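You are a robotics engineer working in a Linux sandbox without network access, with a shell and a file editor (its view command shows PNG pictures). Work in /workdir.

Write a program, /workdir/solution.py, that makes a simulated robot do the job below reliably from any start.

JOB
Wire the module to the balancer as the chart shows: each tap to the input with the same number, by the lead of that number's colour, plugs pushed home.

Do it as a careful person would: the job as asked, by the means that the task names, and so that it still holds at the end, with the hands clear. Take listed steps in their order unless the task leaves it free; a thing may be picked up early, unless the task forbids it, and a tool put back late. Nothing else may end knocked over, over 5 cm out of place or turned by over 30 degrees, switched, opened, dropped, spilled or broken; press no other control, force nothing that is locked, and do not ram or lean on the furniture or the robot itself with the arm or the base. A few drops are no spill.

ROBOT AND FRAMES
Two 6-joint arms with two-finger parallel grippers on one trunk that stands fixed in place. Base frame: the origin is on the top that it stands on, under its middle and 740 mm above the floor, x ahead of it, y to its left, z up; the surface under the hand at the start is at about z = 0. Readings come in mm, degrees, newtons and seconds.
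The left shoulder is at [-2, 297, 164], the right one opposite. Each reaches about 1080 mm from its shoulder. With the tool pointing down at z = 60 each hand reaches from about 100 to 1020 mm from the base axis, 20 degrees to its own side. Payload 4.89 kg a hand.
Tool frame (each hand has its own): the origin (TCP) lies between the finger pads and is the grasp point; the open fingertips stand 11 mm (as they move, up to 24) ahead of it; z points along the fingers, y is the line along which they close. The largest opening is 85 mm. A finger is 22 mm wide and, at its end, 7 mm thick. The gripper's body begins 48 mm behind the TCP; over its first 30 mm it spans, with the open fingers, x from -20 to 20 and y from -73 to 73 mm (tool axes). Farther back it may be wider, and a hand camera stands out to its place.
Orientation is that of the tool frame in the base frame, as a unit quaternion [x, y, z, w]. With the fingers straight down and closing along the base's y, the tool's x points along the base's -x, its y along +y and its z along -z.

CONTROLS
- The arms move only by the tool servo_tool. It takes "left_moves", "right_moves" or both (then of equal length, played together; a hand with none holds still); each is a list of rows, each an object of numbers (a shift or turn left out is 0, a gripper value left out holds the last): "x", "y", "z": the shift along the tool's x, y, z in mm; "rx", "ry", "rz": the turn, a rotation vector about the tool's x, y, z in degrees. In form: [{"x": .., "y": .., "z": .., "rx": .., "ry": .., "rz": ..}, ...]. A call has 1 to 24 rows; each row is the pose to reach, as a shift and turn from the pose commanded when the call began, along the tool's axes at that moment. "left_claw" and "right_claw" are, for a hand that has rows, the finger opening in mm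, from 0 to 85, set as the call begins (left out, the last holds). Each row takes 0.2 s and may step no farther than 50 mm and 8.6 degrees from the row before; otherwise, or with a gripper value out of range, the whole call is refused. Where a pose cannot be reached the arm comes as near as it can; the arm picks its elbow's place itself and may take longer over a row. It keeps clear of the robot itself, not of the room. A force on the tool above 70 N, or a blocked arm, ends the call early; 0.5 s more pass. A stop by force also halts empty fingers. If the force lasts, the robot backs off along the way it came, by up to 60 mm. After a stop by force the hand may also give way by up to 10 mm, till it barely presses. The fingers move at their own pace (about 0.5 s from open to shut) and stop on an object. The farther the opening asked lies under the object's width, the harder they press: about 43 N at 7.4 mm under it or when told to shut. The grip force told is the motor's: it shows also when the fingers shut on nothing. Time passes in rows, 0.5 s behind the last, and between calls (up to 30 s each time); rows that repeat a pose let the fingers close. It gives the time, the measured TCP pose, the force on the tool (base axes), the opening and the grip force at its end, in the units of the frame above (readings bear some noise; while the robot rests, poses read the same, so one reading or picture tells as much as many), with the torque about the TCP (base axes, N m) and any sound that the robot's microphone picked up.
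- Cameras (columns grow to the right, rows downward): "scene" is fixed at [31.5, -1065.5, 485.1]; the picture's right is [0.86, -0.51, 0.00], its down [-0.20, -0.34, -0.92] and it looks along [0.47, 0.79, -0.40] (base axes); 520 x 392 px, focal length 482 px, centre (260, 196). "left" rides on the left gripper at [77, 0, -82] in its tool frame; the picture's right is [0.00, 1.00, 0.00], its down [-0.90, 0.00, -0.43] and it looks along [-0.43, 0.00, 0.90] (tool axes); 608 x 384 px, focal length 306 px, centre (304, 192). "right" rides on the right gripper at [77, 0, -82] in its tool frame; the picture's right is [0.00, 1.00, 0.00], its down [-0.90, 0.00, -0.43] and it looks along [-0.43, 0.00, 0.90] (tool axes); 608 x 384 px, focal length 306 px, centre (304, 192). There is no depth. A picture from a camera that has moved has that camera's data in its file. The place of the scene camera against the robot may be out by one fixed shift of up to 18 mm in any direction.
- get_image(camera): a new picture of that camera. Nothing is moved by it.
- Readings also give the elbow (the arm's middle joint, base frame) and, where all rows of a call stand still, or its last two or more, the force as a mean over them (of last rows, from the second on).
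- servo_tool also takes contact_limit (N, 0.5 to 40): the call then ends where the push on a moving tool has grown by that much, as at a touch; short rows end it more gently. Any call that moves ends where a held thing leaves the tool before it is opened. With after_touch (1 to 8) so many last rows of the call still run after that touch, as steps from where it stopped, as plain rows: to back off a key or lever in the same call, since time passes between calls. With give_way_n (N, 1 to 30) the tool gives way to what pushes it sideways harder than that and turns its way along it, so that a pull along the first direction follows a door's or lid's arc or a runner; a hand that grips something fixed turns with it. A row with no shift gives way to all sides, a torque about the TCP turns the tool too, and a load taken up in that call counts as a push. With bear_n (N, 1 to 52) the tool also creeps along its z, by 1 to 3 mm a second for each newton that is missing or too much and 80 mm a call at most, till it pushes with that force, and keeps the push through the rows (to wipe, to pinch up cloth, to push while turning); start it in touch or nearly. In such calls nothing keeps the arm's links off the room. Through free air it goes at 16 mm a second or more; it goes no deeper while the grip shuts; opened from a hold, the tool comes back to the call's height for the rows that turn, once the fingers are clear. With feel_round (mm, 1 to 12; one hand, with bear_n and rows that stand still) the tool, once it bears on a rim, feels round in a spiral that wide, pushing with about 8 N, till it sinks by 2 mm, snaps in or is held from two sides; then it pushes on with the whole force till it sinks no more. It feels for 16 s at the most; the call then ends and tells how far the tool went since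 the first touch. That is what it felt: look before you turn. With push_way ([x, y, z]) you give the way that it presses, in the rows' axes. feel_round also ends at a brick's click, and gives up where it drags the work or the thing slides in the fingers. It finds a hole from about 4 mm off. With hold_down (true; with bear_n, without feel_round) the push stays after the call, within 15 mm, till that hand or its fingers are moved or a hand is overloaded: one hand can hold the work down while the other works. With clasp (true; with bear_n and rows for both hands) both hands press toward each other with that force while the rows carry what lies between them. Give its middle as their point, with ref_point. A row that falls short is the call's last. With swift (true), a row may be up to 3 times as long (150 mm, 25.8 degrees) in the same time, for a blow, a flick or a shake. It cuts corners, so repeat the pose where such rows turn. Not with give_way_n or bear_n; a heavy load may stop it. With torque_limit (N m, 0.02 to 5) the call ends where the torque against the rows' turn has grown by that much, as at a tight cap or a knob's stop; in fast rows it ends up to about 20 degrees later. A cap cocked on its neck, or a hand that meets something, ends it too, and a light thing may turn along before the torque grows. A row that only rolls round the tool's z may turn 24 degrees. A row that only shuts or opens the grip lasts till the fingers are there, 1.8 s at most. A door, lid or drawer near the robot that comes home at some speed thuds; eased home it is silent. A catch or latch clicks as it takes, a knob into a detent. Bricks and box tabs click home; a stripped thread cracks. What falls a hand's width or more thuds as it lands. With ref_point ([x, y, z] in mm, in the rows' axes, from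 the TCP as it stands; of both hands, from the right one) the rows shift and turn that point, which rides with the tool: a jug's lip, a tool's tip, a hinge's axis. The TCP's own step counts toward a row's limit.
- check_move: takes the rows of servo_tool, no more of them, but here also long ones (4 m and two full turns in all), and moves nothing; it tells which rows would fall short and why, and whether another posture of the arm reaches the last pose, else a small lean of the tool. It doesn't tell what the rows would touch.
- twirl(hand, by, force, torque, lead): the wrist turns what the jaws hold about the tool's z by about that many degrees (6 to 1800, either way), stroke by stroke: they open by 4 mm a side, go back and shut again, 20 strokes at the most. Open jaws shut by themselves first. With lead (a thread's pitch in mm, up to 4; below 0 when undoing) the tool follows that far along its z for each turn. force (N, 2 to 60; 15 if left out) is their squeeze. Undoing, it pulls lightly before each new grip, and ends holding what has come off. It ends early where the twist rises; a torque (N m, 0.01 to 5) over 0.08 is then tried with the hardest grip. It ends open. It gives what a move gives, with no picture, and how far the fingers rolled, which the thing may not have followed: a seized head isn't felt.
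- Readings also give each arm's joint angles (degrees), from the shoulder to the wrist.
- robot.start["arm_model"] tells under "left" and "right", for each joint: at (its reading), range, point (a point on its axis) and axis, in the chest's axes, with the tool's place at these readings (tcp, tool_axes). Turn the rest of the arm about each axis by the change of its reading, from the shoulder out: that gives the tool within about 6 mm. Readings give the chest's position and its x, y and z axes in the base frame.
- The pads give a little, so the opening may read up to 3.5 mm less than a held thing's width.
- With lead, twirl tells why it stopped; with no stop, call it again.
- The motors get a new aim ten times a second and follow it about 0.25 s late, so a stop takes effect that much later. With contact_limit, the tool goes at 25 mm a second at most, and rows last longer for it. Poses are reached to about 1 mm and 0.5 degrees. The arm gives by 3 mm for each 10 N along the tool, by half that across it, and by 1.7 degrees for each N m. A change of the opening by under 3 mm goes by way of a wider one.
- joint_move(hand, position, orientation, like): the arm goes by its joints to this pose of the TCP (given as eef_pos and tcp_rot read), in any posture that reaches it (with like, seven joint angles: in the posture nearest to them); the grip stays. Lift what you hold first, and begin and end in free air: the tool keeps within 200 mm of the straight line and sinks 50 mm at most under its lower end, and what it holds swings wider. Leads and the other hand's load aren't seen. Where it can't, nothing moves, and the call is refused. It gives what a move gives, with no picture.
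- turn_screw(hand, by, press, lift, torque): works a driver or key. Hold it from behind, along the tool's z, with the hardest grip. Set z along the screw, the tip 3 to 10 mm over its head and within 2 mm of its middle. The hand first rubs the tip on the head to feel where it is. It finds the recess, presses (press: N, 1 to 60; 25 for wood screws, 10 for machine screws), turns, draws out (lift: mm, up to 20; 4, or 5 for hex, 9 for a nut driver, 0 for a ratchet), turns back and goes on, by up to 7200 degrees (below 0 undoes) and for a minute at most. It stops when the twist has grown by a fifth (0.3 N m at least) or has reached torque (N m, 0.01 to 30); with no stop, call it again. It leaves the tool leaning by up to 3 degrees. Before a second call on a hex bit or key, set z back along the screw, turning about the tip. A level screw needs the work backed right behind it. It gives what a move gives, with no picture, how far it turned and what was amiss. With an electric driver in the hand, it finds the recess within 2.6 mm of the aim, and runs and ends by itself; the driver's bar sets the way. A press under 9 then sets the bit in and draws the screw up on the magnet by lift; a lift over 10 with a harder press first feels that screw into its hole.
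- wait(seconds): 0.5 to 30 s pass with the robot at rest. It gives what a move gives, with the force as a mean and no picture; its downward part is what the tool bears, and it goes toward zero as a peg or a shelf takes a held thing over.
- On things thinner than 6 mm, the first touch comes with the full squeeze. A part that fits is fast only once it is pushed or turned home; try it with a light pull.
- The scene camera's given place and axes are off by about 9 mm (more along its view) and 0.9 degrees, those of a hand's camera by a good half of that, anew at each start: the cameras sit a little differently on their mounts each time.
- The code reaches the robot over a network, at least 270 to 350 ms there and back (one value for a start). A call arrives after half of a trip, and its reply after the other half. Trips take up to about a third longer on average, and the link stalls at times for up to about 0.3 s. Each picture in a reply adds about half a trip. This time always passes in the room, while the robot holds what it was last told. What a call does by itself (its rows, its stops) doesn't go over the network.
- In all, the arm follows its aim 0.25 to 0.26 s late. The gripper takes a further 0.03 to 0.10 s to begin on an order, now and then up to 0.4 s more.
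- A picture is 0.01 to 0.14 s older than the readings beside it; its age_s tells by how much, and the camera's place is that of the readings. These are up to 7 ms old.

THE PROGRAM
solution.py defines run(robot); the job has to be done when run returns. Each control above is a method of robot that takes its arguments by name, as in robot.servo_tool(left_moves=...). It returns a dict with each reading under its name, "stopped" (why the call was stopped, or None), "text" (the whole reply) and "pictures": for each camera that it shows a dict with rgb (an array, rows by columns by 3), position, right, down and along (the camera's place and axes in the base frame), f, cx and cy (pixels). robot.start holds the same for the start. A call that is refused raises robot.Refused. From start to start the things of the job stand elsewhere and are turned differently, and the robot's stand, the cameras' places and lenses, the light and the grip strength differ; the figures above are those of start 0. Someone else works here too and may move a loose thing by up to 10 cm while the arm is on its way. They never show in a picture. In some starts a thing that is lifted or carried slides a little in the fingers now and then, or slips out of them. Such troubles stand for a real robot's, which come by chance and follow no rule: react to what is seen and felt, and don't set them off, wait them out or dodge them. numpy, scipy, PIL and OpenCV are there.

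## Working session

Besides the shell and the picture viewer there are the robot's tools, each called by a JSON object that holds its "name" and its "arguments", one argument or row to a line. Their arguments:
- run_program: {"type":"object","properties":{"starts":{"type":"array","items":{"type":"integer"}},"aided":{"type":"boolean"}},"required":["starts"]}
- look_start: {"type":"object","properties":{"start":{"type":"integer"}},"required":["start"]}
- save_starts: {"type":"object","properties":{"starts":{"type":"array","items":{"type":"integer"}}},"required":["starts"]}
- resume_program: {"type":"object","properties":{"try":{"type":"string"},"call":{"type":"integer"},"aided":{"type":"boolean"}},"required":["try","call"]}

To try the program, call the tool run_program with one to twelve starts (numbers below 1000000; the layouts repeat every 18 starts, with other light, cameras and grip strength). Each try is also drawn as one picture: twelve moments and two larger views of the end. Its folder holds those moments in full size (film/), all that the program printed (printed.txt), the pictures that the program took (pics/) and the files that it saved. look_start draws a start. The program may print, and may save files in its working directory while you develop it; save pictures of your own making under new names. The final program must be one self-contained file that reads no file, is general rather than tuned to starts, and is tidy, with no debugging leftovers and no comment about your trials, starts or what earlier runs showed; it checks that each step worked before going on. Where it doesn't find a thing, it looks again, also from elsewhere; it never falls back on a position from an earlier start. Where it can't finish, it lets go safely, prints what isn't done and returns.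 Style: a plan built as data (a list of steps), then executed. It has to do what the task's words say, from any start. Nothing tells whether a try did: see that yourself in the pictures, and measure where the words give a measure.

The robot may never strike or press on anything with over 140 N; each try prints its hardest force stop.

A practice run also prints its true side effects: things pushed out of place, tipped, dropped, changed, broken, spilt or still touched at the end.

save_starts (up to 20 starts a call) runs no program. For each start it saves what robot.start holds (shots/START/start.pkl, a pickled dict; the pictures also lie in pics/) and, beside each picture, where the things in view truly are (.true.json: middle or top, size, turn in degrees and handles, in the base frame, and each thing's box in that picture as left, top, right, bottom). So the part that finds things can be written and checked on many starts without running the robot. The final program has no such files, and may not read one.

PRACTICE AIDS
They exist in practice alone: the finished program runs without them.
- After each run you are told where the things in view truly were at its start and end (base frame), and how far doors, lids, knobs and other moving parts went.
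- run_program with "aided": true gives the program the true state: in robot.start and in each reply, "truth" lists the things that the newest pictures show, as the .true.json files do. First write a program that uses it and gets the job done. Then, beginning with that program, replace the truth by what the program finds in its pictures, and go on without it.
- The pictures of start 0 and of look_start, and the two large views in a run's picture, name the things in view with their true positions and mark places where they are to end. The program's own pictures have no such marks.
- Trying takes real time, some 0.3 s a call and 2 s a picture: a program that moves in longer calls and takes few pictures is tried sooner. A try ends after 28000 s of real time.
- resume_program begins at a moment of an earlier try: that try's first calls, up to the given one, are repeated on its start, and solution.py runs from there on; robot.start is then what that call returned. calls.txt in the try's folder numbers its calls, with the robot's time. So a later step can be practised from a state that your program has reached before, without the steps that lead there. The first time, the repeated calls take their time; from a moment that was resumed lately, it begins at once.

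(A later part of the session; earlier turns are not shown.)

```bash
cd /workdir; cat src/p7_grasp.py src/p6_plug.py
```

```text
# ---------------------------------------------------------------- grasps

TIP = fingertip(0)
WIDTHS = {"top": (11.3, 14.0), "pin": (2.6, 5.2), "body": (10.5, 19.0), "lead": (0.7, 7.5), "ends": (27.0, 38.0)}
OPENINGS, SHUT_TO = {"ends": 40}, {"ends": 22}
Grasp = namedtuple("Grasp", "merit kind hand T opening")
Course = namedtuple("Course", "far_end start bend")


def clutter(views, T, colour, reach):
    """Points on leads and other plugs within reach of this plug, and which of them have its colour."""
    shape = (reach + 1, reach + 1, reach // 3 + 15)
    corner = np.array([T[0, 3] - reach, T[1, 3] - reach, max(T[2, 3] - shape[2], 2)])
    cells = np.indices(shape, np.int16).reshape(3, -1).T
    parts = [Box(T, 2 * BODY + 2), Box(T @ pose([0, 0, 25]), [6, 6, 21])]
    for view in views:
        painted = view.shares[..., :BACKDROP].max(axis=2) > 50
        cells = np.vstack([some[view.sample(painted, view.project(corner + 2 * some)) | ~view.sees(corner + 2 * some, 0)]
                           for some in np.array_split(cells, len(cells) // 50000 + 1)])
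    alive, votes = np.ones((len(cells), 8), bool), np.zeros((len(cells), 8), np.int8)
    for view in views:
        points = corner + 2 * cells
        shares = view.shares[..., :8].copy()
        shares[..., PAINT_INDEX["yellow"]] += view.shares[..., PAINT_INDEX["gold"]]
        shares = cv2.morphologyEx(shares, cv2.MORPH_OPEN, np.ones((3, 3), np.uint8))
        pixels = view.project(points)
        body, pin = (part.hit(view.eye, points - view.eye)[0] for part in parts)
        seen = view.sees(points, 0) & (np.minimum(body, pin) > 1)
        alive &= ~seen[:, None] | (view.sample(shares, pixels) > 100)
        telling = np.tile(seen[:, None], 8)
        telling[:, PAINT_INDEX["white"]] &= np.isinf(view.sample(view.known_depth, pixels))
        telling[:, PAINT_INDEX["yellow"]] &= np.isinf(pin)
        telling[:, PAINT_INDEX[colour]] &= np.isinf(body)
        cells, alive, votes = (a[alive.any(axis=1)] for a in (cells, alive, votes + telling))
    points = corner + 2.0 * cells
    alive &= (votes >= 2) & (np.min([part.gap(points) for part in parts], axis=0) > 2)[:, None]
    for flags in alive.T:
        grid = np.zeros(shape, bool)
        grid[tuple(cells[flags].T)] = True
        lumps = ndimage.label(grid, np.ones((3, 3, 3)))[0][tuple(cells[flags].T)]
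        flags[flags] = np.bincount(lumps)[lumps] >= 16
    return points[alive.any(axis=1)], alive[alive.any(axis=1), PAINT_INDEX[colour]]


def lead_course(T, lead, far_end):
    """Where the plug's lead ends, its bearing a little way from the plug, and the angle between the two."""
    here, way = carry(T, LEAD_ROOT), T[:3, 0]
    for _ in range(7):
        offsets = lead - here
        lengths = np.linalg.norm(offsets, axis=1)
        ahead = offsets[(lengths > 6) & (lengths < 14) & (offsets @ way > 0.4 * lengths)]
        if len(ahead) >= 3:
            here, way = here + ahead.mean(axis=0), unit(ahead.mean(axis=0))
    run = (here - T[:3, 3] + 50 * way) * [1, 1, 0]
    start = bearing(run) if np.linalg.norm(run) > 25 else heading(T)
    if far_end is None:
        far_end = T[:3, 3] + turn(UP, start) @ [250, 0, 0]
    return Course(far_end, start, wrapped(start - bearing(far_end - T[:3, 3])))


def reaching(point, z, x, depth):
    """The tool pose whose fingertips reach this far past the point."""
    return pose(point + (depth - TIP) * unit(z), frame(z, x))


def top_grips(pitches=(0,), depths=(24,)):
    """Grips from behind on the narrow sides of the body, as tool poses in the plug's frame."""
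    return [reaching(np.array([0, 0, depth - 11 * abs(np.sin(np.radians(pitch))) - BODY[2]]), turn([0, 1, 0], pitch) @ UP,
                     np.array([side, 0.0, 0.0]), 0) for side in (-1, 1) for pitch in pitches for depth in depths]


def off_the_mat(tool, opening):
    """The tool pose, drawn back as far as it takes for the fingertips to clear the mat, and how far that is."""
    lowest = carry(tool, finger_points(opening))[:, 2].min()
    by = max(0.9 - lowest, 0) / max(-tool[2, 2], 0.1)
    return backed(tool, by), by


def grasp_options(T, lead, leaning):
    """Ways to take a plug, as (kind, tool pose, opening, cost); lead holds points on its lead."""
    pin, options = T[:3, 2], []
    for grip in top_grips((0, -16, 16, -32, 32), (24, 18, 14)):
        cost = 2.5 * (grip[0, 0] > 0) + 5 * abs(grip[0, 2]) + 0.2 * abs(grip[2, 3] + 16)
        options += [("top", T @ grip, opening, cost + 0.2 * (23 - opening)) for opening in (23, 19)]
    if abs(pin[2]) < 0.8:
        square, upright = frame(pin, -UP)[:, 0], np.degrees(np.arcsin(pin[2]))
        for roll, pitch in itertools.product((0, -12, 12, -25, 25, -40, 40), (0, upright, -14, 14, -28, 28)):
            z = turn(pin, roll) @ turn(np.cross(pin, square), pitch) @ square
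            for along, depth, opening in itertools.product((29, 31, 33), (3.5, 7), (17, 11)):
                tool, _ = off_the_mat(reaching(carry(T, [0, 0, along]), z, -pin, depth), opening)
                held = carry(inverse(tool) @ T, PIN_POINTS)
                hold = np.sort(np.minimum(TIP - held[:, 2], 5) * (np.abs(held[:, 0]) < 11.5))[-4:]
                if hold.min() > 1.6:
                    options.append(("pin", tool, opening, 6 + 0.04 * abs(pitch) + 0.5 * (along - 29) - 0.8 * hold.mean()
                                    + 0.25 * (17 - opening)))
    for axis, along, side, lean in itertools.product((0, 1), (0, -9), (-1, 1), (0, -30, 30)):
        if abs(T[2, axis]) < 0.6 and (axis, along) != (0, 0):
            z = turn(T[:3, axis], lean) @ frame(T[:3, axis], -UP)[:, 0]
            tool, by = off_the_mat(reaching(carry(T, [0, 0, along]), z, side * np.cross(T[:3, axis], z), 5), 25)
            options += [("body", backed(tool, more), 25, 11 + 0.3 * (by + more)) for more in (0, 3) if by + more < 6]
    boot = carry(T, LEAD_ROOT)
    leans = [-UP] + [turn(UP, yaw) @ turn([0, 1, 0], 28) @ -UP for yaw in range(0, 360, 90) if leaning]
    _, firsts = np.unique(lead // 9, axis=0, return_index=True)
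    for point in lead[firsts]:
        near = lead[np.linalg.norm(lead - point, axis=1) < 9]
        if len(near) >= 10:
            point = near.mean(axis=0)
            _, extent, (way, *_) = np.linalg.svd(near - point, full_matrices=False)
            if extent[1] < 0.55 * extent[0]:
                for side, z, (depth, opening) in itertools.product((-1, 1), leans, ((9, 19), (7, 13), (3, 13))):
                    if abs(z @ way) < 0.8:
                        tool, by = off_the_mat(reaching(point, z, side * way, depth), opening)
                        cost = 12.5 + 0.06 * distance(point, boot) - 0.3 * (depth - by) - 0.1 * (opening - 13)
                        options.append(("lead", tool, opening, cost))
    return options


def face_options(T, kind, closing, middle, places, least):
    """Ways to close on two opposite faces of a plug's body, covering at least so much of each.

    The places are those of the fingertips: how far aside of the middle, and how far past it."""
    axis, options = np.abs(closing @ T[:3, :3]).argmax(), []
    cells, tip = (np.indices((12, 12)).reshape(2, -1).T - 5.5) / 6, fingertip(2 * BODY[axis])
    faces = carry(T, [np.insert(cells, axis, side, axis=1) * BODY for side in (-1, 1)])
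    middle = middle + closing * ((T[:3, 3] - middle) @ closing)
    for lean, side, (aside, depth) in itertools.product(range(-48, 49, 12), (-1, 1), places):
        z = turn(closing, lean) @ frame(closing, -UP)[:, 0]
        x = side * np.cross(closing, z)
        tool = reaching(middle + aside * x, z, x, depth + TIP - tip)
        local = carry(inverse(tool), faces)
        cover = np.mean((np.abs(local[..., 0]) < 11) & (local[..., 2] < tip), axis=1).min()
        if cover > least:
            options.append((kind, tool, OPENINGS[kind], 60 * (1 - abs(closing @ T[:3, axis])) - 25 * cover - 0.5 * depth))
    return options


def end_options(T):
    """Ways to take a plug's body by its two ends, with one finger above its pin or beside it."""
    places = [(aside, -2.3) for aside in (0, -4, 4, -7, 7)] + list(itertools.product((-14, 14), (3, 6, 9)))
    closings = [unit(T[:3, 2] * [1, 1, level]) for level in ((1, 0.5, 0) if -0.55 < T[2, 2] < -0.15 else (1,))]
    return [option for closing in closings for option in face_options(T, "ends", closing, carry(T, UP * BODY), places, 0.2)]


@functools.cache
def finger_points(opening):
    """Points on the outside of both fingers (tool frame)."""
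    cells = np.array(list(itertools.product((-1, 0, 1), (-1, 1), (-0.3, 0.3, 0.7, 1))))
    points = np.vstack([middle + cells * size / 2 for middle, size in list(finger_blocks(opening))[:2]])
    return np.vstack([points, points * [1, -1, 1]])


def rank_grasps(rig, T, options, points, own, most=300):
    """Those of the ways to take this plug that the hands can make, the best first; points lie on what is in the way."""
    things = [solid for solid in rig.solids if solid.gap(T[:3, 3]) < 200]
    plug = carry(T, np.vstack([np.mgrid[-1:1.1:0.5, -1:1.1:0.5, -1:1.1:0.25].reshape(3, -1).T * BODY, BOOT_POINTS[:4]]))
    rated = []
    apart = ~own | (Box(T @ pose([12, 0, BOOT_AT]), [16, 4, 4]).gap(points) > 5)
    points, own = points[apart], own[apart]
    for kind, tool, opening, cost in options:
        slant = np.degrees(np.arccos(np.clip(-tool[2, 2], -1, 1)))
        fingers = carry(tool, finger_points(opening))
        room = min([thing.gap(fingers).min() for thing in things] + [9])
        if slant > 52 or fingers[:, 2].min() < 0.6 or room < 0.8:
            continue
        back = inverse(tool)
        if kind in ("pin", "lead"):
            body = carry(back, plug)
            if min(hand_gap(body, 4).min(), hand_gap(body, opening).min()) < 1.2:
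                continue
        local = carry(back, points)
        local, same = (a[(np.abs(local[:, 0]) < 19) & (local[:, 2] < TIP + 4)] for a in (local, own))
        if kind == "lead":
            local = local[~same | (np.abs(local[:, 1]) > 5)]
        gaps = np.sort(np.append(hand_gap(local, opening), [9] * 5))
        caught = (np.abs(local[:, 0]) < 11.5) & (np.abs(local[:, 1]) < opening / 2) & (local[:, 2] < TIP - 0.5)
        merit = np.clip(gaps[4], 0, 3) + 1.2 * min(room, 3) - cost - 0.07 * slant
        merit -= 7 * min(np.sum(gaps < 0) / 25, 1.5) + 13 * min(caught.sum() / 16, 1)
        rated.append((merit, kind, tool, opening))
    rated = sorted(rated, key=lambda option: -option[0])
    grasps = []
    for hand, kind in itertools.product(HANDS, WIDTHS):
        best = [option for option in rated if option[1] == kind][:most]
        if best:
            tools = np.array([option[2] for option in best])
            opening = OPENINGS.get(kind, 20)
            clear = np.all([rig.gap(hand, tools @ pose([0, 0, -by]), opening, -1) > 0 for by in (0, 25, 60)], axis=0)
            far = 0.004 * distance(T[:3, 3], SHOULDER * [1, -SIDE[hand], 0])
            grasps += [Grasp(merit - far, kind, hand, tool, opening)
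                       for (merit, _, tool, opening), ok in zip(best, clear) if ok]
    return sorted(grasps, key=lambda grasp: -grasp.merit)


# ---------------------------------------------------------------- plugs

# A plug's frame: the origin is in the middle of its body, z runs along the pin and x along the lead's boot.
BODY = np.array([7.5, 6.5, 16.0])
PIN_LENGTH, PIN_TIP, BOOT_AT = 18.0, 34.0, 8.0
PIN_POINTS = np.array([[0, 0, z] for z in np.linspace(18, 32.5, 6)])
BOOT_POINTS = np.array([[x, 0, BOOT_AT] for x in np.linspace(9, 21.5, 6)])
LEAD_ROOT = np.array([17.0, 0.0, BOOT_AT])
OUTLINE = np.vstack([Box(np.eye(4), 2 * BODY - 1.4).corners(), LEAD_ROOT, UP * PIN_TIP])
LOOK_ALIKE_TURNS = [pose(axes=turn([1, 0, 0], flip) @ turn(UP, roll)) for flip in (0, 180) for roll in (0, 90, 180, 270)]


def body_samples():
    """Points on the three faces and nine edges that an eye on the plug's positive side sees, with axis and extent."""
    cells = [(np.arange(count) + 0.5) / count * 2 - 1 for count in (4, 4, 8)]
    faces, edges = [], []
    for axis in range(3):
        grid = list(itertools.product(*(cells[k] if k != axis else [1] for k in range(3))))
        area = 4 * BODY.prod() / BODY[axis] / len(grid)
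        faces += [(*np.multiply(point, BODY - 0.3), axis, area) for point in grid]
        for signs in ((1, 1), (1, -1), (-1, 1)):
            length = 1.7 * BODY[axis] / len(cells[axis]) * (0.5 if signs == (1, 1) else 1)
            edges += [(*np.insert(np.array(signs, float), axis, 0.85 * t) * (BODY - 0.45), axis, length) for t in cells[axis]]
    return np.array(faces), np.array(edges)


FACE_SAMPLES, EDGE_SAMPLES = body_samples()


class Patch:
    """The part of a view round a point, made ready for scoring poses of a plug of one colour."""

    SIZE, SCALE, DIRECTIONS = 240, 2.0, 12

    def __init__(self, view, colour, point):
        self.view = view
        self.zoom = self.SCALE * view.depth(point) / view.f
        self.origin = self.SIZE / 2 - self.zoom * view.project(point)
        warp = np.column_stack([np.eye(2) * self.zoom, self.origin])

        def cut(image, outside=0.0, flags=cv2.INTER_LINEAR):
            return cv2.warpAffine(image.astype(np.float32), warp, (self.SIZE,) * 2, flags=flags, borderValue=outside)

        self.known_depth = cut(np.minimum(view.known_depth, 1e4), flags=cv2.INTER_NEAREST)
        red, green, blue = np.log(cut(view.rgb * (MAT_PAINT / view.mat), tuple(MAT_PAINT)) + 0.04).transpose(2, 0, 1)
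        gold = np.clip(((red + green) / 2 - blue - 0.05) / 0.5, 0, 1) * np.exp(-np.maximum(np.abs(red - green - 0.15) - 0.15, 0) * 6)
        regions = [cut(evidence(view, colour)), gold]
        self.regions = {blur: [cv2.GaussianBlur(region, (0, 0), blur * self.SCALE * k) for region, k in zip(regions, (1, 0.55))]
                        for blur in (2.4, 1.1)}
        light = cv2.GaussianBlur(cut(np.log(view.rgb + 20.0), (4.5,) * 3), (0, 0), 0.6 * self.SCALE)
        across, down = (cv2.Sobel(light, -1, *order) * (self.SCALE / 8) for order in ((1, 0), (0, 1)))
        angles = np.arange(self.DIRECTIONS) * np.pi / self.DIRECTIONS
        slopes = np.array([np.linalg.norm(np.cos(a) * down - np.sin(a) * across, axis=2) for a in angles], np.float32)
        slopes = np.maximum(slopes - np.roll(slopes, self.DIRECTIONS // 2, axis=0), 0)
        self.edges = (slopes / (slopes + 0.07)).reshape(-1, self.SIZE)

    def score(self, poses, blur, pin=1.0):
        """How well each pose fits, and what a perfect fit would get; both in square mm of the plug's outline."""
        view = self.view
        eye = np.einsum("nji,nj->ni", poses[:, :3, :3], view.eye - poses[:, :3, 3])
        toward, signs = unit(eye), np.where(eye < 0, -1.0, 1.0)[:, None]
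        facing, across = np.abs(toward), np.sqrt(np.maximum(1 - toward ** 2, 0))
        stalks = np.vstack([PIN_POINTS, BOOT_POINTS])
        local = np.concatenate([FACE_SAMPLES[:, :3] * signs, stalks + 0 * signs, EDGE_SAMPLES[:, :3] * signs], axis=1)
        axes = poses[:, :3, :3].transpose(0, 2, 1) @ view.T[:3, :3]
        middle = ((poses[:, :3, 3] - view.eye) @ view.T[:3, :3])[:, None]
        camera = (local @ axes + middle).astype(np.float32)
        pixels = camera[..., :2] / camera[..., 2:] * np.float32(view.f * self.zoom)
        pixels += (view.middle * self.zoom + self.origin).astype(np.float32)
        seen = camera[..., 2] < cv2.remap(self.known_depth, pixels, None, cv2.INTER_NEAREST) + 3

        steps, spread = -stalks / (toward[:, None] + 1e-9), BODY / (facing[:, None] + 1e-9)
        enter, leave = (steps - spread).max(axis=2), (steps + spread).min(axis=2)
        free = enter > leave
        free[:, :6] |= leave[:, :6] < 0
        face_axis, edge_axis = FACE_SAMPLES[:, 3].astype(int), EDGE_SAMPLES[:, 3].astype(int)
        weights = np.concatenate([FACE_SAMPLES[:, 4] * facing[:, face_axis],
                                  free * np.repeat(across[:, [2, 0]] * [30 * pin, 20], 6, axis=1),
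                                  2.6 * EDGE_SAMPLES[:, 4] * across[:, edge_axis]], axis=1) * seen

        slant = axes[..., :2] - middle[..., :2] * axes[..., 2:] / middle[..., 2:]
        direction = np.round(np.arctan2(slant[..., 1], slant[..., 0]) * self.DIRECTIONS / np.pi) % self.DIRECTIONS
        n = len(FACE_SAMPLES)
        pixels[:, n + 12:, 1] += direction[:, edge_axis] * self.SIZE
        own, gold = self.regions[blur]
        values = np.concatenate([cv2.remap(image, np.ascontiguousarray(part), None, cv2.INTER_LINEAR) for image, part in
                                 zip((own, gold, own, self.edges), np.split(pixels, [n, n + 6, n + 12], axis=1))], axis=1)
        along = unit(slant[:, 2]).astype(np.float32)[:, None] * self.SCALE
        aside = along[..., ::-1] * np.float32([1, -1])
        flanks = [cv2.remap(gold, pixels[:, n:n + 6] + k * aside, None, cv2.INTER_LINEAR) for k in (-3.3, -1, 1, 3.3)]
        cap = cv2.remap(gold, pixels[:, n + 5:n + 6] + along * np.float32([[0], [2.8]]), None, cv2.INTER_LINEAR)
        values[:, n:n + 6] = 0.4 * (values[:, n:n + 6] + flanks[1] + flanks[2]) - 0.5 * (flanks[0] + flanks[3]) - 0.2
        values[:, n + 5] += 1.5 * (cap[:, 0] - cap[:, 1]) - 0.7
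        values[:, n + 12:] -= 0.15
        return (values * weights).sum(axis=1), 0.75 * weights.sum(axis=1)


def climb(score, poses, spreads, tries, random):
    """Improve each pose by random steps.  Gives the poses and their scores, best first."""
    best = score(poses)
    for spread in spreads:
        children = jiggled(np.repeat(poses, tries, axis=0), spread, random).reshape(len(poses), tries, 4, 4)
        scores = score(children.reshape(-1, 4, 4)).reshape(len(poses), tries)
        better = scores.max(axis=1) > best
        poses = np.where(better[:, None, None], children[np.arange(len(poses)), scores.argmax(axis=1)], poses)
        best = np.maximum(best, scores.max(axis=1))
    order = np.argsort(-best)
    return poses[order], best[order]


def shrinking(first, last, count, shape=(1, 1, 1, 4, 4, 7)):
    return np.outer(np.geomspace(first, last, count), shape)


Fit = namedtuple("Fit", "T quality lead")


def fit_plug(views, colour, point, things, strips, holes):
    """The pose of the plug near the point, how well it fits (1 is perfect), and its lead over any other pose.

    It keeps out of the things, but its pin may be in one of the holes and its lead may be pinched in a strip."""
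    random = np.random.default_rng(1)
    patches = [Patch(view, colour, point) for view in views]
    things, strips = ([box for box in boxes if box.gap(point) < 45] for boxes in (things, strips))
    holes = holes[np.linalg.norm(holes - point, axis=1) < 50]

    def score(poses, blur=1.1):
        outline = OUTLINE @ poses[:, :3, :3].transpose(0, 2, 1) + poses[:, None, :3, 3]
        gaps = np.min([outline[..., 2]] + [thing.gap(outline) for thing in things], axis=0)
        for hole in holes:
            gaps[np.linalg.norm(outline[:, -1, :2] - hole[:2], axis=1) < 3, -1] = 0
        for strip in strips:
            gaps[strip.gap(outline[:, -2]) < 0, -2] = 0
        sunk = np.maximum(-gaps - 0.8, 0).sum(axis=1)
        return sum(patch.score(poses, blur)[0] for patch in patches) - 6 * len(patches) * sunk

    def rough(poses):
        return score(poses, 2.4)

    poses = np.tile(np.eye(4), (2500, 1, 1))
    poses[:, :3, :3] = Rotation.from_quat(random.normal(size=(2500, 4))).as_matrix()
    poses[:, :3, 3] = point + random.normal(size=(2500, 3)) * 4.5
    upright = [pose(hole + UP * BODY[2], turn(UP, yaw) @ DOWN) for hole in holes for yaw in range(0, 360, 45)]
    poses = np.concatenate([poses[np.argsort(-rough(poses))[:24]], np.reshape(upright, (-1, 4, 4))])
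    poses, _ = climb(rough, poses, shrinking(4, 1.5, 6), 10, random)
    poses = np.array([T @ change for T in poses[:3] for change in LOOK_ALIKE_TURNS] + list(poses[3:8]))
    poses, _ = climb(score, poses, shrinking(2.2, 0.7, 7), 12, random)
    poses = np.array([poses[0] @ change for change in LOOK_ALIKE_TURNS] + list(poses[1:4]))
    poses, scores = climb(score, poses, shrinking(1.2, 0.3, 9), 20, random)
    (T, *_), (best, *_) = climb(score, poses[:2], shrinking(0.6, 0.15, 8), 60, random)
    ideal = sum(patch.score(T[None], 1.1)[1][0] for patch in patches) + 150
    rival = max([s for other, s in zip(poses, scores) if angle_between(other, T) > 45], default=0)
    return Fit(T, best / ideal, (best - rival) / ideal)


PINCHED = {"pin": np.array([[0, 0, 19], [0, 0, 33]]), "top": np.array([[-7, 0, -14], [7, 0, -14], [0, 0, 8]])}


def fit_held(views, colour, tool, grip, kind):
    """The pose of a held plug in the tool's frame, starting from the grip as last known, and how well it fits."""
    random = np.random.default_rng(1)
    patches = [Patch(view, colour, carry(tool @ grip, [0, 0, 9])) for view in views]
    pinched, pin = carry(grip, PINCHED[kind]).mean(axis=0), 8.0 if kind == "top" else 1.0

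    def score(grips, blur=1.1):
        points = PINCHED[kind] @ grips[:, :3, :3].transpose(0, 2, 1) + grips[:, None, :3, 3]
        strain = 12 * (points[..., 1] ** 2).sum(axis=1) + 3 * np.linalg.norm(points.mean(axis=1) - pinched, axis=1)
        strain += 0.5 * angle_between(grips, grip)
        return sum(patch.score(tool @ grips, blur, pin)[0] for patch in patches) - pin * strain

    rolls = range(-165, 181, 15) if kind == "pin" else [0]
    grips = np.array([pose(pinched + [x, 0, z], turn([0, 1, 0], pitch)) @ pose(-pinched) @ grip @ pose(axes=turn(UP, roll))
                      for pitch in range(-48, 49, 8) for roll in rolls for x, z in ((0, 0), (-4, 0), (4, 0), (0, 4), (0, 9))])
    shape = (1, 1, 1, 3, 3, 6) if kind == "pin" else (1, 0.4, 1, 1, 4, 1)
    grips = np.concatenate([grip[None], grips[np.argsort(-score(grips, 2.4))[:9]]])
    grips, _ = climb(score, grips, shrinking(2, 0.5, 8, shape), 20, random)
    (best, *_), _ = climb(score, grips[:2], shrinking(0.6, 0.12, 9, shape), 60, random)
    found, ideal = np.sum([patch.score((tool @ best)[None], 1.1, pin) for patch in patches], axis=0)[:, 0]
    return best, found / (ideal + 100)
```

```bash
cd /workdir; cat src/p5_bench.py; cat hooks.py e10.py build.py
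```

```text
# ---------------------------------------------------------------- the bench

CHART_WIDTH, CHART_LEAN, STRIPE_PITCH = 423.0, 30.0, 49.0
LABEL_BEHIND, LABEL_SIZE = 45.0, (23.0, 200.0)
Socket = namedtuple("Socket", "box number")


def on_floor(place):
    return pose([place[0], place[1], 0], turn(UP, np.degrees(place[2])))


def hands_for(point):
    """Both hands, first the one that is better placed to work at this point."""
    return sorted(HANDS, key=lambda hand: abs(distance(point[:2], SHOULDER[:2] * [1, -SIDE[hand]]) - 470))


class Bench:
    """What stands on the bench, and the pictures that tell of it."""

    def __init__(self, rig):
        self.rig = rig
        self.rows, self.tables, self.chart, self.plugged = {}, {}, None, {}
        unexplored = [Box(pose([450, 0, 60]), [500, 1400, 130]), Box(pose([800, 0, 120]), [300, 1000, 260])]
        rig.furnish(unexplored, unexplored)

    def look(self, hand, T=None):
        if T is not None:
            self.rig.travel(hand, T)
        view = self.rig.picture(hand)
        if self.tables:
            plugs = [Box(self.seated(socket), [18, 17, 32], (colour,)) for socket, colour in self.plugged.items()]
            interpret(view, self.things() + plugs, self.tables[hand])
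        return view

    def try_looks(self, hand, poses):
        """Pictures from those of the poses that the hand can get to."""
        views = []
        for T in poses:
            try:
                views.append(self.look(hand, T))
            except Trouble:
                continue
        return views

    def sockets(self, name):
        return socket_places(self.rows[name], SOCKET_TOP[name])

    def seated(self, socket, yaw=0.0, row=None):
        """The pose of a plug that is home in this socket; at yaw 0 its boot points to the other box."""
        row = self.rows[socket.box] if row is None else row
        yaw += np.degrees(row[2]) + 180 * (socket.box == "balancer")
        return pose(socket_places(row, SOCKET_TOP[socket.box])[socket.number] + UP * BODY[2], turn(UP, yaw) @ DOWN)

    def boot_has_room(self, socket, yaw):
        tip = carry(self.seated(socket, yaw), [24, 0, 0])
        return all(distance(tip, self.seated(other)[:3, 3]) > 17 for other in self.plugged)

    def strips(self):
        base = on_floor(self.rows["balancer"])
        return [Box(base @ pose([x, y, 12]), [42, 168, 24]) for x in (-15, 205) for y in (-280, 280)]

    def holes(self):
        return np.vstack([carry(strip.T, [[0, y, 12] for y in (-63, -21, 21, 63)]) for strip in self.strips()])

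    def things(self):
        """Boxes for all that stands on the bench."""
        module, base = on_floor(self.rows["module"]), on_floor(self.rows["balancer"])
        things = [Box(module @ pose([14, 0, 50]), [102, 256, 100], ("black", "yellow", "blue", "white")),
                  Box(base @ pose([-5, 0, 27.5]), [80, 278, 55], ("white",))]
        things += self.strips() + [Box(base @ pose([2, y, 2]), [22, 22, 5], ("white", "black")) for y in (-153, 153)]
        things += [Box(base @ pose([590, 0, 30]), [90, 2000, 60], COLOURS),
                   Box(base @ pose([200, 800, 0]), [2000, 80, 2], COLOURS)]
        if self.chart is not None:
            things += [Box(self.board() @ pose([0, 150, -20]), [CHART_WIDTH + 6, 306, 44], COLOURS),
                       Box(self.chart @ pose([110, 0, 5]), [190, CHART_WIDTH + 10, 10], COLOURS)]
        return things

    def board(self):
        """The chart's face: x to the reader's right, y up the board, from the middle of its lower edge."""
        return self.chart @ pose(axes=turn([0, 1, 0], CHART_LEAN) @ frame([-1, 0, 0], np.array([0.0, -1.0, 0.0])))

    def furnish(self):
        module, base = on_floor(self.rows["module"]), on_floor(self.rows["balancer"])
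        solids = self.things() + [Box(base @ pose([200, 885, 500]), [3000, 200, 1400])]
        if self.chart is None:
            solids.append(Box(base @ pose([430, 0, 130]), [280, 600, 260]))
        self.rig.furnish(solids, [Box(base, [3000, 3000, 100]), Box(base @ pose([95, 0, 0]), [290, 760, 140]),
                                  Box(base @ pose([50, 0, 0]), [200, 300, 240]),
                                  Box(module @ pose([-20, 0, 0]), [190, 290, 310])])

    def side_looks(self, side):
        x, y = self.rows["balancer"][:2]
        return [looking(np.array([x + dx, y + side * 290, 390]), lean) for dx, lean in ((70, 0), (260, 8))]

    def find_boxes(self):
        """Find both rows of sockets and calibrate the cameras on them."""
        rig, views = self.rig, []
        rig.travel("left", PARKING["left"][0])
        for eye in ([420, -20, 590], [380, -160, 520], [380, 120, 520]):
            views += self.try_looks("right", [looking(np.array(eye, float))])
            self.rows = {name: find_row(views, name) for name in SOCKET_TOP}
            if all(row is not None for row in self.rows.values()):
                break
        else:
            raise Trouble("the module and the balancer were not found")
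        self.furnish()
        middle = np.append((self.rows["module"][:2] + self.rows["balancer"][:2]) / 2, 0)
        for hand in HANDS[::-1]:
            side = SIDE[hand]
            poses = [looking(middle + [0, side * 110, 290], 18, -side * 90), looking(middle + [50, 0, 390]),
                     looking(middle + [0, -side * 70, 290], 22, side * 90), looking(middle + [-90, 0, 270], 25)]
            rig.park(OTHER[hand], poses)
            views += self.try_looks(hand, poses + self.side_looks(side))
        mounts, self.rows, misfit = calibrate(views, self.rows)
        if misfit > 0.8:
            raise Trouble("the cameras could not be calibrated")
        rig.adopt(mounts)
        for hand in HANDS:
            rig.mat[hand] = np.median([view.mat for view in views if view.hand == hand], axis=0)
            self.tables[hand] = paint_table(rig.mat[hand])
        self.furnish()

    def row_seen(self, view, box):
        """The row of sockets as the rings in this picture place it, or None if they are not near where they were."""
        row, places = self.rows[box], rings_on_level(view, SOCKET_TOP[box])[1]
        apart = np.linalg.norm(places[:, None] - self.sockets(box), axis=2)
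        near = apart.min(axis=1) < 7
        if not near.any():
            return None
        return least_squares(lambda new: np.append((socket_places(new, SOCKET_TOP[box])[apart.argmin(axis=1)[near]] - places[near]),
                                                   20 * (new[2] - row[2])), row, loss="soft_l1", f_scale=0.4).x

    def label_seen(self, view):
        """The module's row of sockets as its yellow label in this picture places it, or None."""
        image = (view.rgb + 1.0) * MAT_PAINT / view.mat
        yellow = (image[..., 1] > 1.8 * image[..., 2]) & (image[..., 0] > 0.7) & (image[..., 0] < 1.45 * image[..., 1])
        yellow = cv2.morphologyEx(yellow.astype(np.uint8), cv2.MORPH_CLOSE, np.ones((9, 9), np.uint8))

        def best_fit(row, reach, cell):
            span = np.arange(-reach, reach + 1.0, cell)
            grid = carry(on_floor(row), np.dstack(np.meshgrid(span, span, SOCKET_TOP["module"])))
            pixels = view.project(grid + on_floor(row)[:3, 0] * LABEL_BEHIND)
            shown = (view.sample(yellow, pixels) * view.inside(pixels)).astype(np.float32)
            size = tuple(int(length / cell) | 1 for length in LABEL_SIZE)
            cover = cv2.blur(cv2.blur(shown, size, borderType=cv2.BORDER_CONSTANT), (3, 3))
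            return cover.max(), *grid.reshape(-1, 3)[cover.argmax(), :2], row[2]

        row = self.rows["module"]
        for yaws, reach, cell in ((range(-36, 37, 3), 240, 3), (np.arange(-2, 2.1, 0.5), 115, 1)):
            cover, *row = max(best_fit(np.add(row, [0, 0, np.radians(yaw)]), reach, cell) for yaw in yaws)
        return np.array(row) if cover > 0.85 else None

    def find_module_again(self):
        """Look whether the module has been moved, and take note of where it is."""
        x, y = self.rows["module"][:2]
        free = [hand for hand in hands_for([x, y]) if hand not in self.rig.loads]
        for hand, (ahead, aside, lean) in itertools.product(free, ((50, 0, 0), (40, 110, 0), (110, 190, -8))):
            for view in self.try_looks(hand, [looking(np.array([x + ahead, y + SIDE[hand] * aside, 430]), lean)]):
                row = self.label_seen(view)
                if row is not None:
                    if np.abs((row - self.rows["module"]) * [1, 1, 100]).max() > 4:
                        self.rows["module"] = row
                        self.keep_to_rings([view])
                    return

    def keep_to_rings(self, views):
        """Place the module anew by its rings.  False if the pictures show none where they were."""
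        rows = [row for row in (self.row_seen(view, "module") for view in views) if row is not None]
        if rows:
            self.rows["module"] = rows[0]
        self.furnish()
        return bool(rows)

    def follow_module(self, views):
        if not self.keep_to_rings(views):
            self.find_module_again()

    def free_places(self, views, colour, here, load, hand, shunned):
        """Bare spots on the mat, not far from here, with room round them for the hands; the best first."""
        x, y = self.rows["balancer"][:2]
        grid = np.mgrid[-140:340:4, -640:640:4, 3:4].reshape(3, 120, 320).transpose(1, 2, 0) + [x, y, 0]
        others = [k for name, k in PAINT_INDEX.items() if name != colour]
        seen = np.array([view.sees(grid) for view in views])
        covered = [view.sample(cv2.blur(view.shares[..., others].sum(axis=2, dtype=np.uint8), (3, 3)), view.project(grid)) > 150
                   for view in views]
        bare = seen.any(axis=0) & ~(seen & covered).any(axis=0)
        room = np.min([solid.gap(grid) * (1 if solid.corners()[:, 2].max() < 30 else 0.55) for solid in self.rig.solids], axis=0)
        merit = np.minimum(4 * ndimage.distance_transform_edt(bare), 45) + np.minimum(1.5 * room, 80)
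        merit -= 0.06 * np.linalg.norm(grid - here, axis=2) + np.maximum(170 - np.abs(grid[..., 1] - y), 0)
        for place in shunned:
            merit -= 0.6 * np.maximum(60 - np.linalg.norm(grid - place, axis=2), 0)
        if load.anchor is not None:
            merit -= np.maximum(np.linalg.norm(grid - load.anchor, axis=2) - LEASH + 50, 0)
        for h in HANDS:
            reach = np.linalg.norm(grid[..., :2] - SHOULDER[:2] * [1, -SIDE[h]], axis=2)
            merit -= (200 if h == hand else 40) * (reach < 280) + (200 if h == hand else 10) * (reach > 780)
        for _ in range(12):
            place = grid.reshape(-1, 3)[merit.argmax()]
            merit[np.linalg.norm(grid - place, axis=2) < 45] = -np.inf
            yield place

    def chart_place(self, view):
        """The pose of the middle of the chart's lower edge, from the corners of its white margin, or None."""
        image = (view.rgb + 1.0) * MAT_PAINT / view.mat
        plain = (np.abs(image[..., 0] / image[..., 2] - 1.02) < 0.14) & (image.sum(axis=2) > 2.4)
        plain = cv2.morphologyEx(plain.astype(np.uint8), cv2.MORPH_OPEN, np.ones((13, 13), np.uint8))
        places = view.on_level(np.argwhere(plain)[:, ::-1].astype(float), 0)
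        ahead = places[:, :2] - self.rows["balancer"][:2]
        places = places[(ahead[:, 0] > 255) & (np.abs(ahead[:, 1]) < 420) & view.sees(places, -3)]
        if len(places) == 0:
            return None
        left, right = (places[np.argmin(places[:, 0] + k * places[:, 1])] for k in (-0.5, 0.5))
        if abs(distance(left, right) - CHART_WIDTH) > 14:
            return None
        return on_floor([*(left + right)[:2] / 2, np.arctan2(right[0] - left[0], left[1] - right[1])])

    def read_chart(self):
        """Find the chart and give the colours of its stripes, number 1 first."""
        x, y = self.rows["balancer"][:2]
        hand = "left" if y > 0 else "right"
        for shift, lean in (([200, 0, 480], 34), ([230, 60, 430], 34), ([230, -60, 430], 34), ([140, 0, 520], 38)):
            for view in self.try_looks(hand, [looking(np.add([x, y, 0.0], shift), lean)]):
                self.chart = self.chart_place(view)
                if self.chart is None:
                    continue
                stripes = [[[(k - 3.5) * STRIPE_PITCH, up, 0] for up in range(122, 196, 4)] for k in range(8)]
                rgb = view.sample(view.rgb, view.project(carry(self.board(), np.array(stripes))))
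                likely = paint_likelihoods(self.tables[hand], rgb)[..., :8] + 1e-9
                shares = (likely / likely.sum(axis=2, keepdims=True)).mean(axis=1)
                numbers, colours = linear_sum_assignment(-shares)
                if np.sort(shares[numbers, colours])[1] > 0.35:
                    self.furnish()
                    return [COLOURS[k] for k in colours]
        raise Trouble("the chart could not be read")

    def spots(self, views, colour, least=1):
        """Places where the pictures show a lump of this colour as thick as a plug, the surest first."""
        maps, lines = [], []
        for view in views:
            scale = view.f / max(view.eye[2] - 20, 100) * -view.T[2, 2]
            blurred = cv2.GaussianBlur(evidence(view, colour), (0, 0), 3.6 * scale)
            peaks = (blurred > 0.1) & (blurred == ndimage.maximum_filter(blurred, int(14 * scale) | 1))
            pixels = np.argwhere(peaks)[np.argsort(-blurred[peaks])[:12], ::-1].astype(float)
            maps.append(blurred)
            lines += [view.on_level(pixels[:, None], np.arange(7.0, 125, 4)[:, None])]
        points = np.concatenate(lines)
        seen = np.array([view.sees(points, 8) for view in views])
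        values = np.array([view.sample(blurred, view.project(points)) for view, blurred in zip(views, maps)])
        gaps = np.min([points[..., 2]] + [thing.gap(points) for thing in self.rig.solids], axis=0)
        scores = (values * seen).sum(axis=0) / (seen.sum(axis=0) + 0.4) - 0.001 * points[..., 2]
        scores[(gaps < 3) | (gaps > 36) | (seen.sum(axis=0) < min(len(views) - 1, least))] = -1
        scores[np.hypot(points[..., 0] - SHOULDER[0], np.abs(points[..., 1]) + SHOULDER[1]) < 84] = -1
        found = []
        for k in np.argsort(-scores.max(axis=1)):
            point, score = points[k, scores[k].argmax()], scores[k].max()
            if score > 0.12 and all(distance(point, other) > 26 for other, _ in found):
                found.append((point, score))
        return found

    def standing_spots(self, views, colour):
        """Places where the pictures show a plug of this colour that stands in a hole of a strip."""
        found, maps = [], [cv2.blur(evidence(view, colour), (5, 5)) for view in views]
        for point in self.holes() + UP * BODY[2]:
            back = point + UP * BODY[2]
            showing = [view for view, own in zip(views, maps) if view.sees(back) and view.sample(own, view.project(back)) > -0.2]
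            if showing:
                poses = np.array([pose(point, turn(UP, yaw) @ DOWN) for yaw in range(0, 360, 20)])
                score, ideal = np.sum([Patch(view, colour, point).score(poses, 1.1) for view in showing], axis=0)
                if (score / (ideal + 100)).max() > 0.28:
                    found.append(point)
        return found

    def near_look(self, hand, point, wish, reach=185.0):
        """A picture of the point from near by; wish rates the directions of sight."""
        rig = self.rig
        leans = [np.eye(3)] + [turn(axis, by) for axis in ([1, 0, 0], [0, 1, 0]) for by in (-42, -22, 22, 42)]
        sights = [CAMERA_IN_TOOL[:3, :3] @ unit([x, y, 1]) for x in (-0.55, 0, 0.55) for y in (-0.35, 0.02)]
        axes = np.array([turn(UP, yaw) @ lean @ DOWN for yaw in range(0, 360, 45) for lean in leans])
        ways = np.concatenate([axes @ sight for sight in sights])
        poses = np.tile(np.eye(4), (len(ways), 1, 1))
        poses[:, :3, :3] = np.tile(axes, (len(sights), 1, 1))
        poses[:, :3, 3] = point - reach * ways - poses[:, :3, :3] @ CAMERA_IN_TOOL[:3, 3]
        merit = wish(ways) - 0.08 * np.abs(solve_arm(hand, poses)[0] - solve_arm(hand, rig.aim[hand])[0]).max(axis=1)
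        for offset in ([0, 0, 0], [12, 0, 0], [-12, 0, 0], [0, 12, 0], [0, -12, 0]):
            merit -= 9 * np.any([thing.hit(point + offset, -ways)[0] < reach for thing in self.things()], axis=0)
        other = rig.standing(OTHER[hand]) if OTHER[hand] in rig.loads else None
        headroom = rig.headroom(hand, poses, 85)
        usable = (rig.gap(hand, poses, 85, 20, other) > 0) & (headroom > -25) & (ways[:, 2] < -0.2)
        for k in [k for k in np.argsort(-merit - 1.5 * np.minimum(headroom, 0)) if usable[k]][:4]:
            try:
                rig.travel(hand, poses[k], 85)
                return self.look(hand)
            except Trouble:
                continue
        raise Trouble(f"the {hand} hand cannot get a look")

    def close_look(self, point, earlier):
        """A picture of the point from a side that the earlier pictures lack."""
        def wish(ways):
            slant = np.degrees(np.arccos(-ways[:, 2]))
            apart = [np.degrees(np.arccos(np.clip(ways @ unit(point - view.eye), -1, 1))) for view in earlier]
            return np.minimum(np.min(apart, axis=0), 52) - np.maximum(slant - 40, 0) if earlier else -np.abs(slant - 22)

        hand = earlier[-1].hand if earlier else hands_for(point)[0]
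        for hand, reach in itertools.product((hand, OTHER[hand]), (185.0, 240.0)):
            try:
                return self.near_look(hand, point, wish, reach)
            except Trouble:
                continue
        raise Trouble("no hand can get a close look")


import pickle, time, sys
LIMIT = 3600
np.set_printoptions(precision=1, suppress=True, linewidth=200)
LOG = open('log.txt', 'w', buffering=1); STATE = dict(t=0, truth=[], n=0, calls=0, tag='')
def log(*a): print(f"{STATE['t']:.0f}#{STATE['calls']}", *[round(float(x), 2) if isinstance(x, (float, np.floating)) else x for x in a], file=LOG)
def pack(v, tag):
    d = {k: x for k, x in v.__dict__.items() if k not in ('shares', 'known_depth', 'faces', 'rgb')}; d['png'] = cv2.imencode('.png', v.rgb)[1]; d['tag'] = tag; return d
class Spy:
    def __init__(s, robot): s.robot, s.start, s.Refused = robot, robot.start, robot.Refused
    def __getattr__(s, name):
        def call(**k):
            r = getattr(s.robot, name)(**k); STATE['calls'] += 1; STATE['t'] = r.get('t', STATE['t'])
            if r.get('truth'): STATE['truth'] = r['truth']
            if STATE['t'] > LIMIT: raise TimeoutError
            extra = [l[:230] for l in r['text'].split('\n') if l and not l.startswith(('t:', 'left_', 'right_', 'chest', 'stops so', 'hardest', 'left joints', 'right joints'))]
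            if 'out of reach' in r['text']:
                with open('reach.pkl', 'ab') as f: pickle.dump(dict(t=STATE['t'], text=extra, at={h: pose(r[h + '_eef_pos'], Rotation.from_quat(r[h + '_tcp_rot']).as_matrix()) for h in HANDS}, w={h: r[h + '_grip_width'] for h in HANDS}), f)
            if name != 'get_image' and extra:
                h = 'left' if 'left_moves' in k else 'right'
                log('   .', h[0], np.array(r[h + '_eef_pos']), 'F', r[h + '_wrist_force'], 'w', r[h + '_grip_width'], *[e.replace('the force on the tool changed by as much as was asked', 'LIMIT').split('; the commanded')[0] for e in extra])
            return r
        return call
def true_near(T, colour):
    c = carry(T, [0, 0, 9]); tr = STATE['truth']; tr = tr if isinstance(tr, list) else tr.get('things', [])
    P = [np.array(x['centre']) for x in tr if x['name'].startswith(colour + ' plug')]
    P = [p - c for p in P if distance(p, c) < 25]
    return ('true-est', P[0]) if P else ()
_look = Bench.look
def look(self, hand, T=None):
    v = _look(self, hand, T); v.n = STATE['n']; STATE['n'] += 1
    with open(f'view{v.n:03d}.pkl', 'wb') as f: pickle.dump(dict(pack(v, STATE['tag']), rows=dict(self.rows), t=STATE['t']), f)
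    return v
Bench.look = look
_fit_held = fit_held
def fit_held(views, colour, tool, grip, kind):
    g, q = _fit_held(views, colour, tool, grip, kind)
    log('  held', colour, kind, [v.n for v in views], 'q', q, 'tip moved', carry(g, [0, 0, 34]) - carry(grip, [0, 0, 34]), 'deg', angle_between(g, grip), *true_near(tool @ g, colour))
    with open('fits.pkl', 'ab') as f: pickle.dump(dict(what='held', views=[v.n for v in views], colour=colour, tool=tool, grip=grip, kind=kind, T=tool @ g, q=q), f)
    return g, q
_fit_plug = fit_plug
def fit_plug(views, colour, point, things, strips, holes):
    fit = _fit_plug(views, colour, point, things, strips, holes)
    log('  fit', colour, [v.n for v in views], fit.T[:3, 3], 'q', fit.quality, 'lead', fit.lead, 'pin z', fit.T[2, 2], 'boot z', fit.T[2, 0], 'root', min(s.gap(carry(fit.T, LEAD_ROOT)) for s in strips), *true_near(fit.T, colour))
    with open('fits.pkl', 'ab') as f: pickle.dump(dict(what='fit', views=[v.n for v in views], colour=colour, point=point, T=fit.T, q=fit.quality), f)
    return fit
_furnish = Bench.furnish
def furnish(self):
    _furnish(self); pickle.dump(dict(rows=self.rows, chart=self.chart, mounts=self.rig.mount, mat=self.rig.mat), open('bench.pkl', 'wb'))
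Bench.furnish = furnish
def traced(cls, name, show=lambda *a: ()):
    f = getattr(cls, name)
    def g(self, *a):
        STATE['tag'] = name; log(name, *show(self, *a))
        try: return f(self, *a)
        except Trouble as t: log('  TROUBLE in', name, ':', t); raise
    setattr(cls, name, g)
traced(Job, 'locate', lambda s, l: ('=====', l.colour, [k.box for k in s.open_sockets(l)], 'stuck', l.stuck, 'pinched', l.pinched)); traced(Job, 'connect'); traced(Job, 'free')
traced(Job, 'study', lambda s, l, p: (p,))
traced(Handler, 'seize', lambda s, g, T, c, co, a: (g.kind, g.hand, 'merit', g.merit, 'open', g.opening, 'slant', np.degrees(np.arccos(-g.T[2, 2])), 'wound', int(co.bend), int(wrapped(heading(T) - co.start)), 'anchor', a))
traced(Handler, 'brush'); traced(Handler, 'lift'); traced(Handler, 'work_free', lambda s, k: (carry(inverse(k.T), s.plug()[:3, 3]), s.rig.opening[s.hold.hand], 'at', s.hold.grip[[0, 2], 3]))
traced(Handler, 'receive', lambda s, k, g: (s.plug()[:3, 3],)); traced(Handler, 'tow', lambda s, p, side: (p,)); traced(Bench, 'find_module_again')
_shut = Handler.shut
def shut(self, hand, kind): r = _shut(self, hand, kind); r or log('  shut', hand, kind, self.rig.opening[hand]); return r
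Handler.shut = shut
_follow = Bench.keep_to_rings
def follow_module(self, views):
    old = self.rows['module'].copy(); r = _follow(self, views); d = (self.rows['module'] - old) * [1, 1, 57.3]
    if not r or np.abs(d).max() > 1: log('  module', r, d)
    return r
Bench.keep_to_rings = follow_module
_label = Bench.label_seen
def label_seen(self, view):
    r = _label(self, view); log('  label', view.n, None if r is None else (r - self.rows['module']) * [1, 1, 57.3]); return r
Bench.label_seen = label_seen
_travel = Rig.travel
def travel(self, hand, goal, claw=None):
    try: return _travel(self, hand, goal, claw)
    except NoWay:
        if hand in self.loads or self.loads:
            log('  noway', hand, goal[:3, 3], 'from', self.aim[hand][:3, 3])
            with open('noway.pkl', 'ab') as f: pickle.dump(dict(t=STATE['t'], hand=hand, goal=goal, claw=claw, aim=dict(self.aim), opening=dict(self.opening), loads={h: tuple(l) for h, l in self.loads.items()}), f)
        raise
Rig.travel = travel
traced(Handler, 'hand_over'); traced(Handler, 'insert', lambda s, k: (k,)); traced(Handler, 'put_down', lambda s, p, o: (p,)); traced(Handler, 'give_up')
_press = Handler.press
def press(self, k): r = _press(self, k); log('press', k, r, 'HIGH' if r > HOME_WITHIN else 'MISSING' if r < -3.5 else ''); return r
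Handler.press = press
_push = Handler.push_in
def push_in(self, home): n = self.rig.times_heard('snap'); _push(self, home); log('  pushed', self.height(home), 'snap', self.rig.times_heard('snap') - n, 'F', self.rig.force[self.hold.hand][2], 'boot', int(heading(home)), 'winding', int(self.hold.winding(self.rig.at[self.hold.hand])[0]), 'view', self.bench.look(self.hold.hand).n if self.height(home) > HOME_WITHIN else '')
_gauge = Handler.gauge
def gauge(self, k, home): g = self.hold.grip; r = _gauge(self, k, home); log('  gauge', r, (self.hold.grip - g)[2, 3]); return r
Handler.gauge = gauge
_slacken = Handler.slacken
def slacken(self, lowest): h = self.hold.hand; F = self.rig.force[h]; _slacken(self, lowest); log('  slack from', F, 'to', self.rig.force[h], 'at', self.rig.at[h][:3, 3], 'w', self.rig.opening[h], 'view', self.bench.look(h).n)
Handler.slacken = slacken
_up = Handler.comes_up
def comes_up(self, f): r = _up(self, f); log('  comes up', r, 'w', self.rig.opening[self.hold.hand]); return r
Handler.comes_up = comes_up
Handler.push_in = push_in
_run = run
def run(robot):
    try: _run(Spy(robot))
    except TimeoutError: print('dev time limit')
    finally: import resource; log('cpu', time.process_time(), 'MB', resource.getrusage(0).ru_maxrss // 1000)
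def print(*a, file=None, _print=print, **k):
    if file is None:
        log('PRINT', *a)
        if not a[0].startswith('wire lead'): _print(*a)
    else: _print(*a, file=file, **k)

import os
LIMIT = 520
KNOWN = {1:[('green',(393,-326,17))], 2:[('yellow',(228,-470,10))], 3:[('white',(449,-328,10)),('yellow',(225,-250,12))], 5:[('white',(177,-262,12))], 8:[('black',(515,317,20))], 9:[('blue',(509,-425,13))], 12:[('green',(447,-1,15))]}
_stroke = Handler.stroke
def stroke(self, hand, tool, way, slope, step):
    path = _stroke(self, hand, tool, way, slope, step)
    if step == 4 and self.hold is not None and not STATE.get('probed') == STATE.get('seized'):
        STATE['probed'] = STATE['seized']; rig = self.rig; out = []; log('  squared', rig.at[hand][:3, 3], 'F', rig.force[hand], 'view', self.bench.look(hand).n); last = 0
        for n, T in enumerate(path):
            ok = rig.play({hand: [T]}); F = rig.force[hand]; f = np.linalg.norm(F); out.append(f'{-F @ way:.0f}/{F[0]:.0f}/{F[2]:.0f}w{rig.opening[hand]:.0f}')
            if f > 45 > last: out.append(f'v{self.bench.look(hand).n}')
            last = max(last, f)
            if not ok or not self.holds(): break
        log('  probe', *out)
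        return [] if rig.stopped else path[-1:]
    return path
Handler.stroke = stroke
_seize2 = Handler.seize
def seize(self, *a): STATE['seized'] = STATE['calls']; return _seize2(self, *a)
Handler.seize = seize
class Freed(Exception): pass
_lay = Job.lay_down
def lay_down(self, lead, origin):
    _lay(self, lead, origin)
    if lead.pinched is None and STATE.get('freeing'): raise Freed
Job.lay_down = lay_down
_free = Job.free
def free(self, *a):
    STATE['freeing'] = True
    try: return _free(self, *a)
    finally: STATE['freeing'] = False
Job.free = free
_cands = Job.candidates
def candidates(self, lead, views):
    c = _cands(self, lead, views); return sorted(c, key=lambda f: distance(f.point, STATE['p']) > 75)
Job.candidates = candidates
def _run(robot):
    job = Job(robot); start = int(re.search(r'start_?(\d+)', os.getcwd())[1])
    job.find_boxes(); job.read_chart()
    for colour, p in KNOWN[start % 18]:
        n = [l.colour for l in job.leads].index(colour); job.leads[n].hints = [np.array(p, float)]
        STATE['p'] = p
        try: job.execute(Step('wire lead', Job.wire, (n + 1, True), 4)); log('RESULT', colour, 'NOT freed')
        except Freed: log('RESULT', colour, 'FREED')
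    job.retire()
import sys,glob
parts=sorted(glob.glob('/workdir/src/p*.py'))+sys.argv[1:]
open('/workdir/solution.py','w').write(''.join(open(p).read() for p in parts))
```

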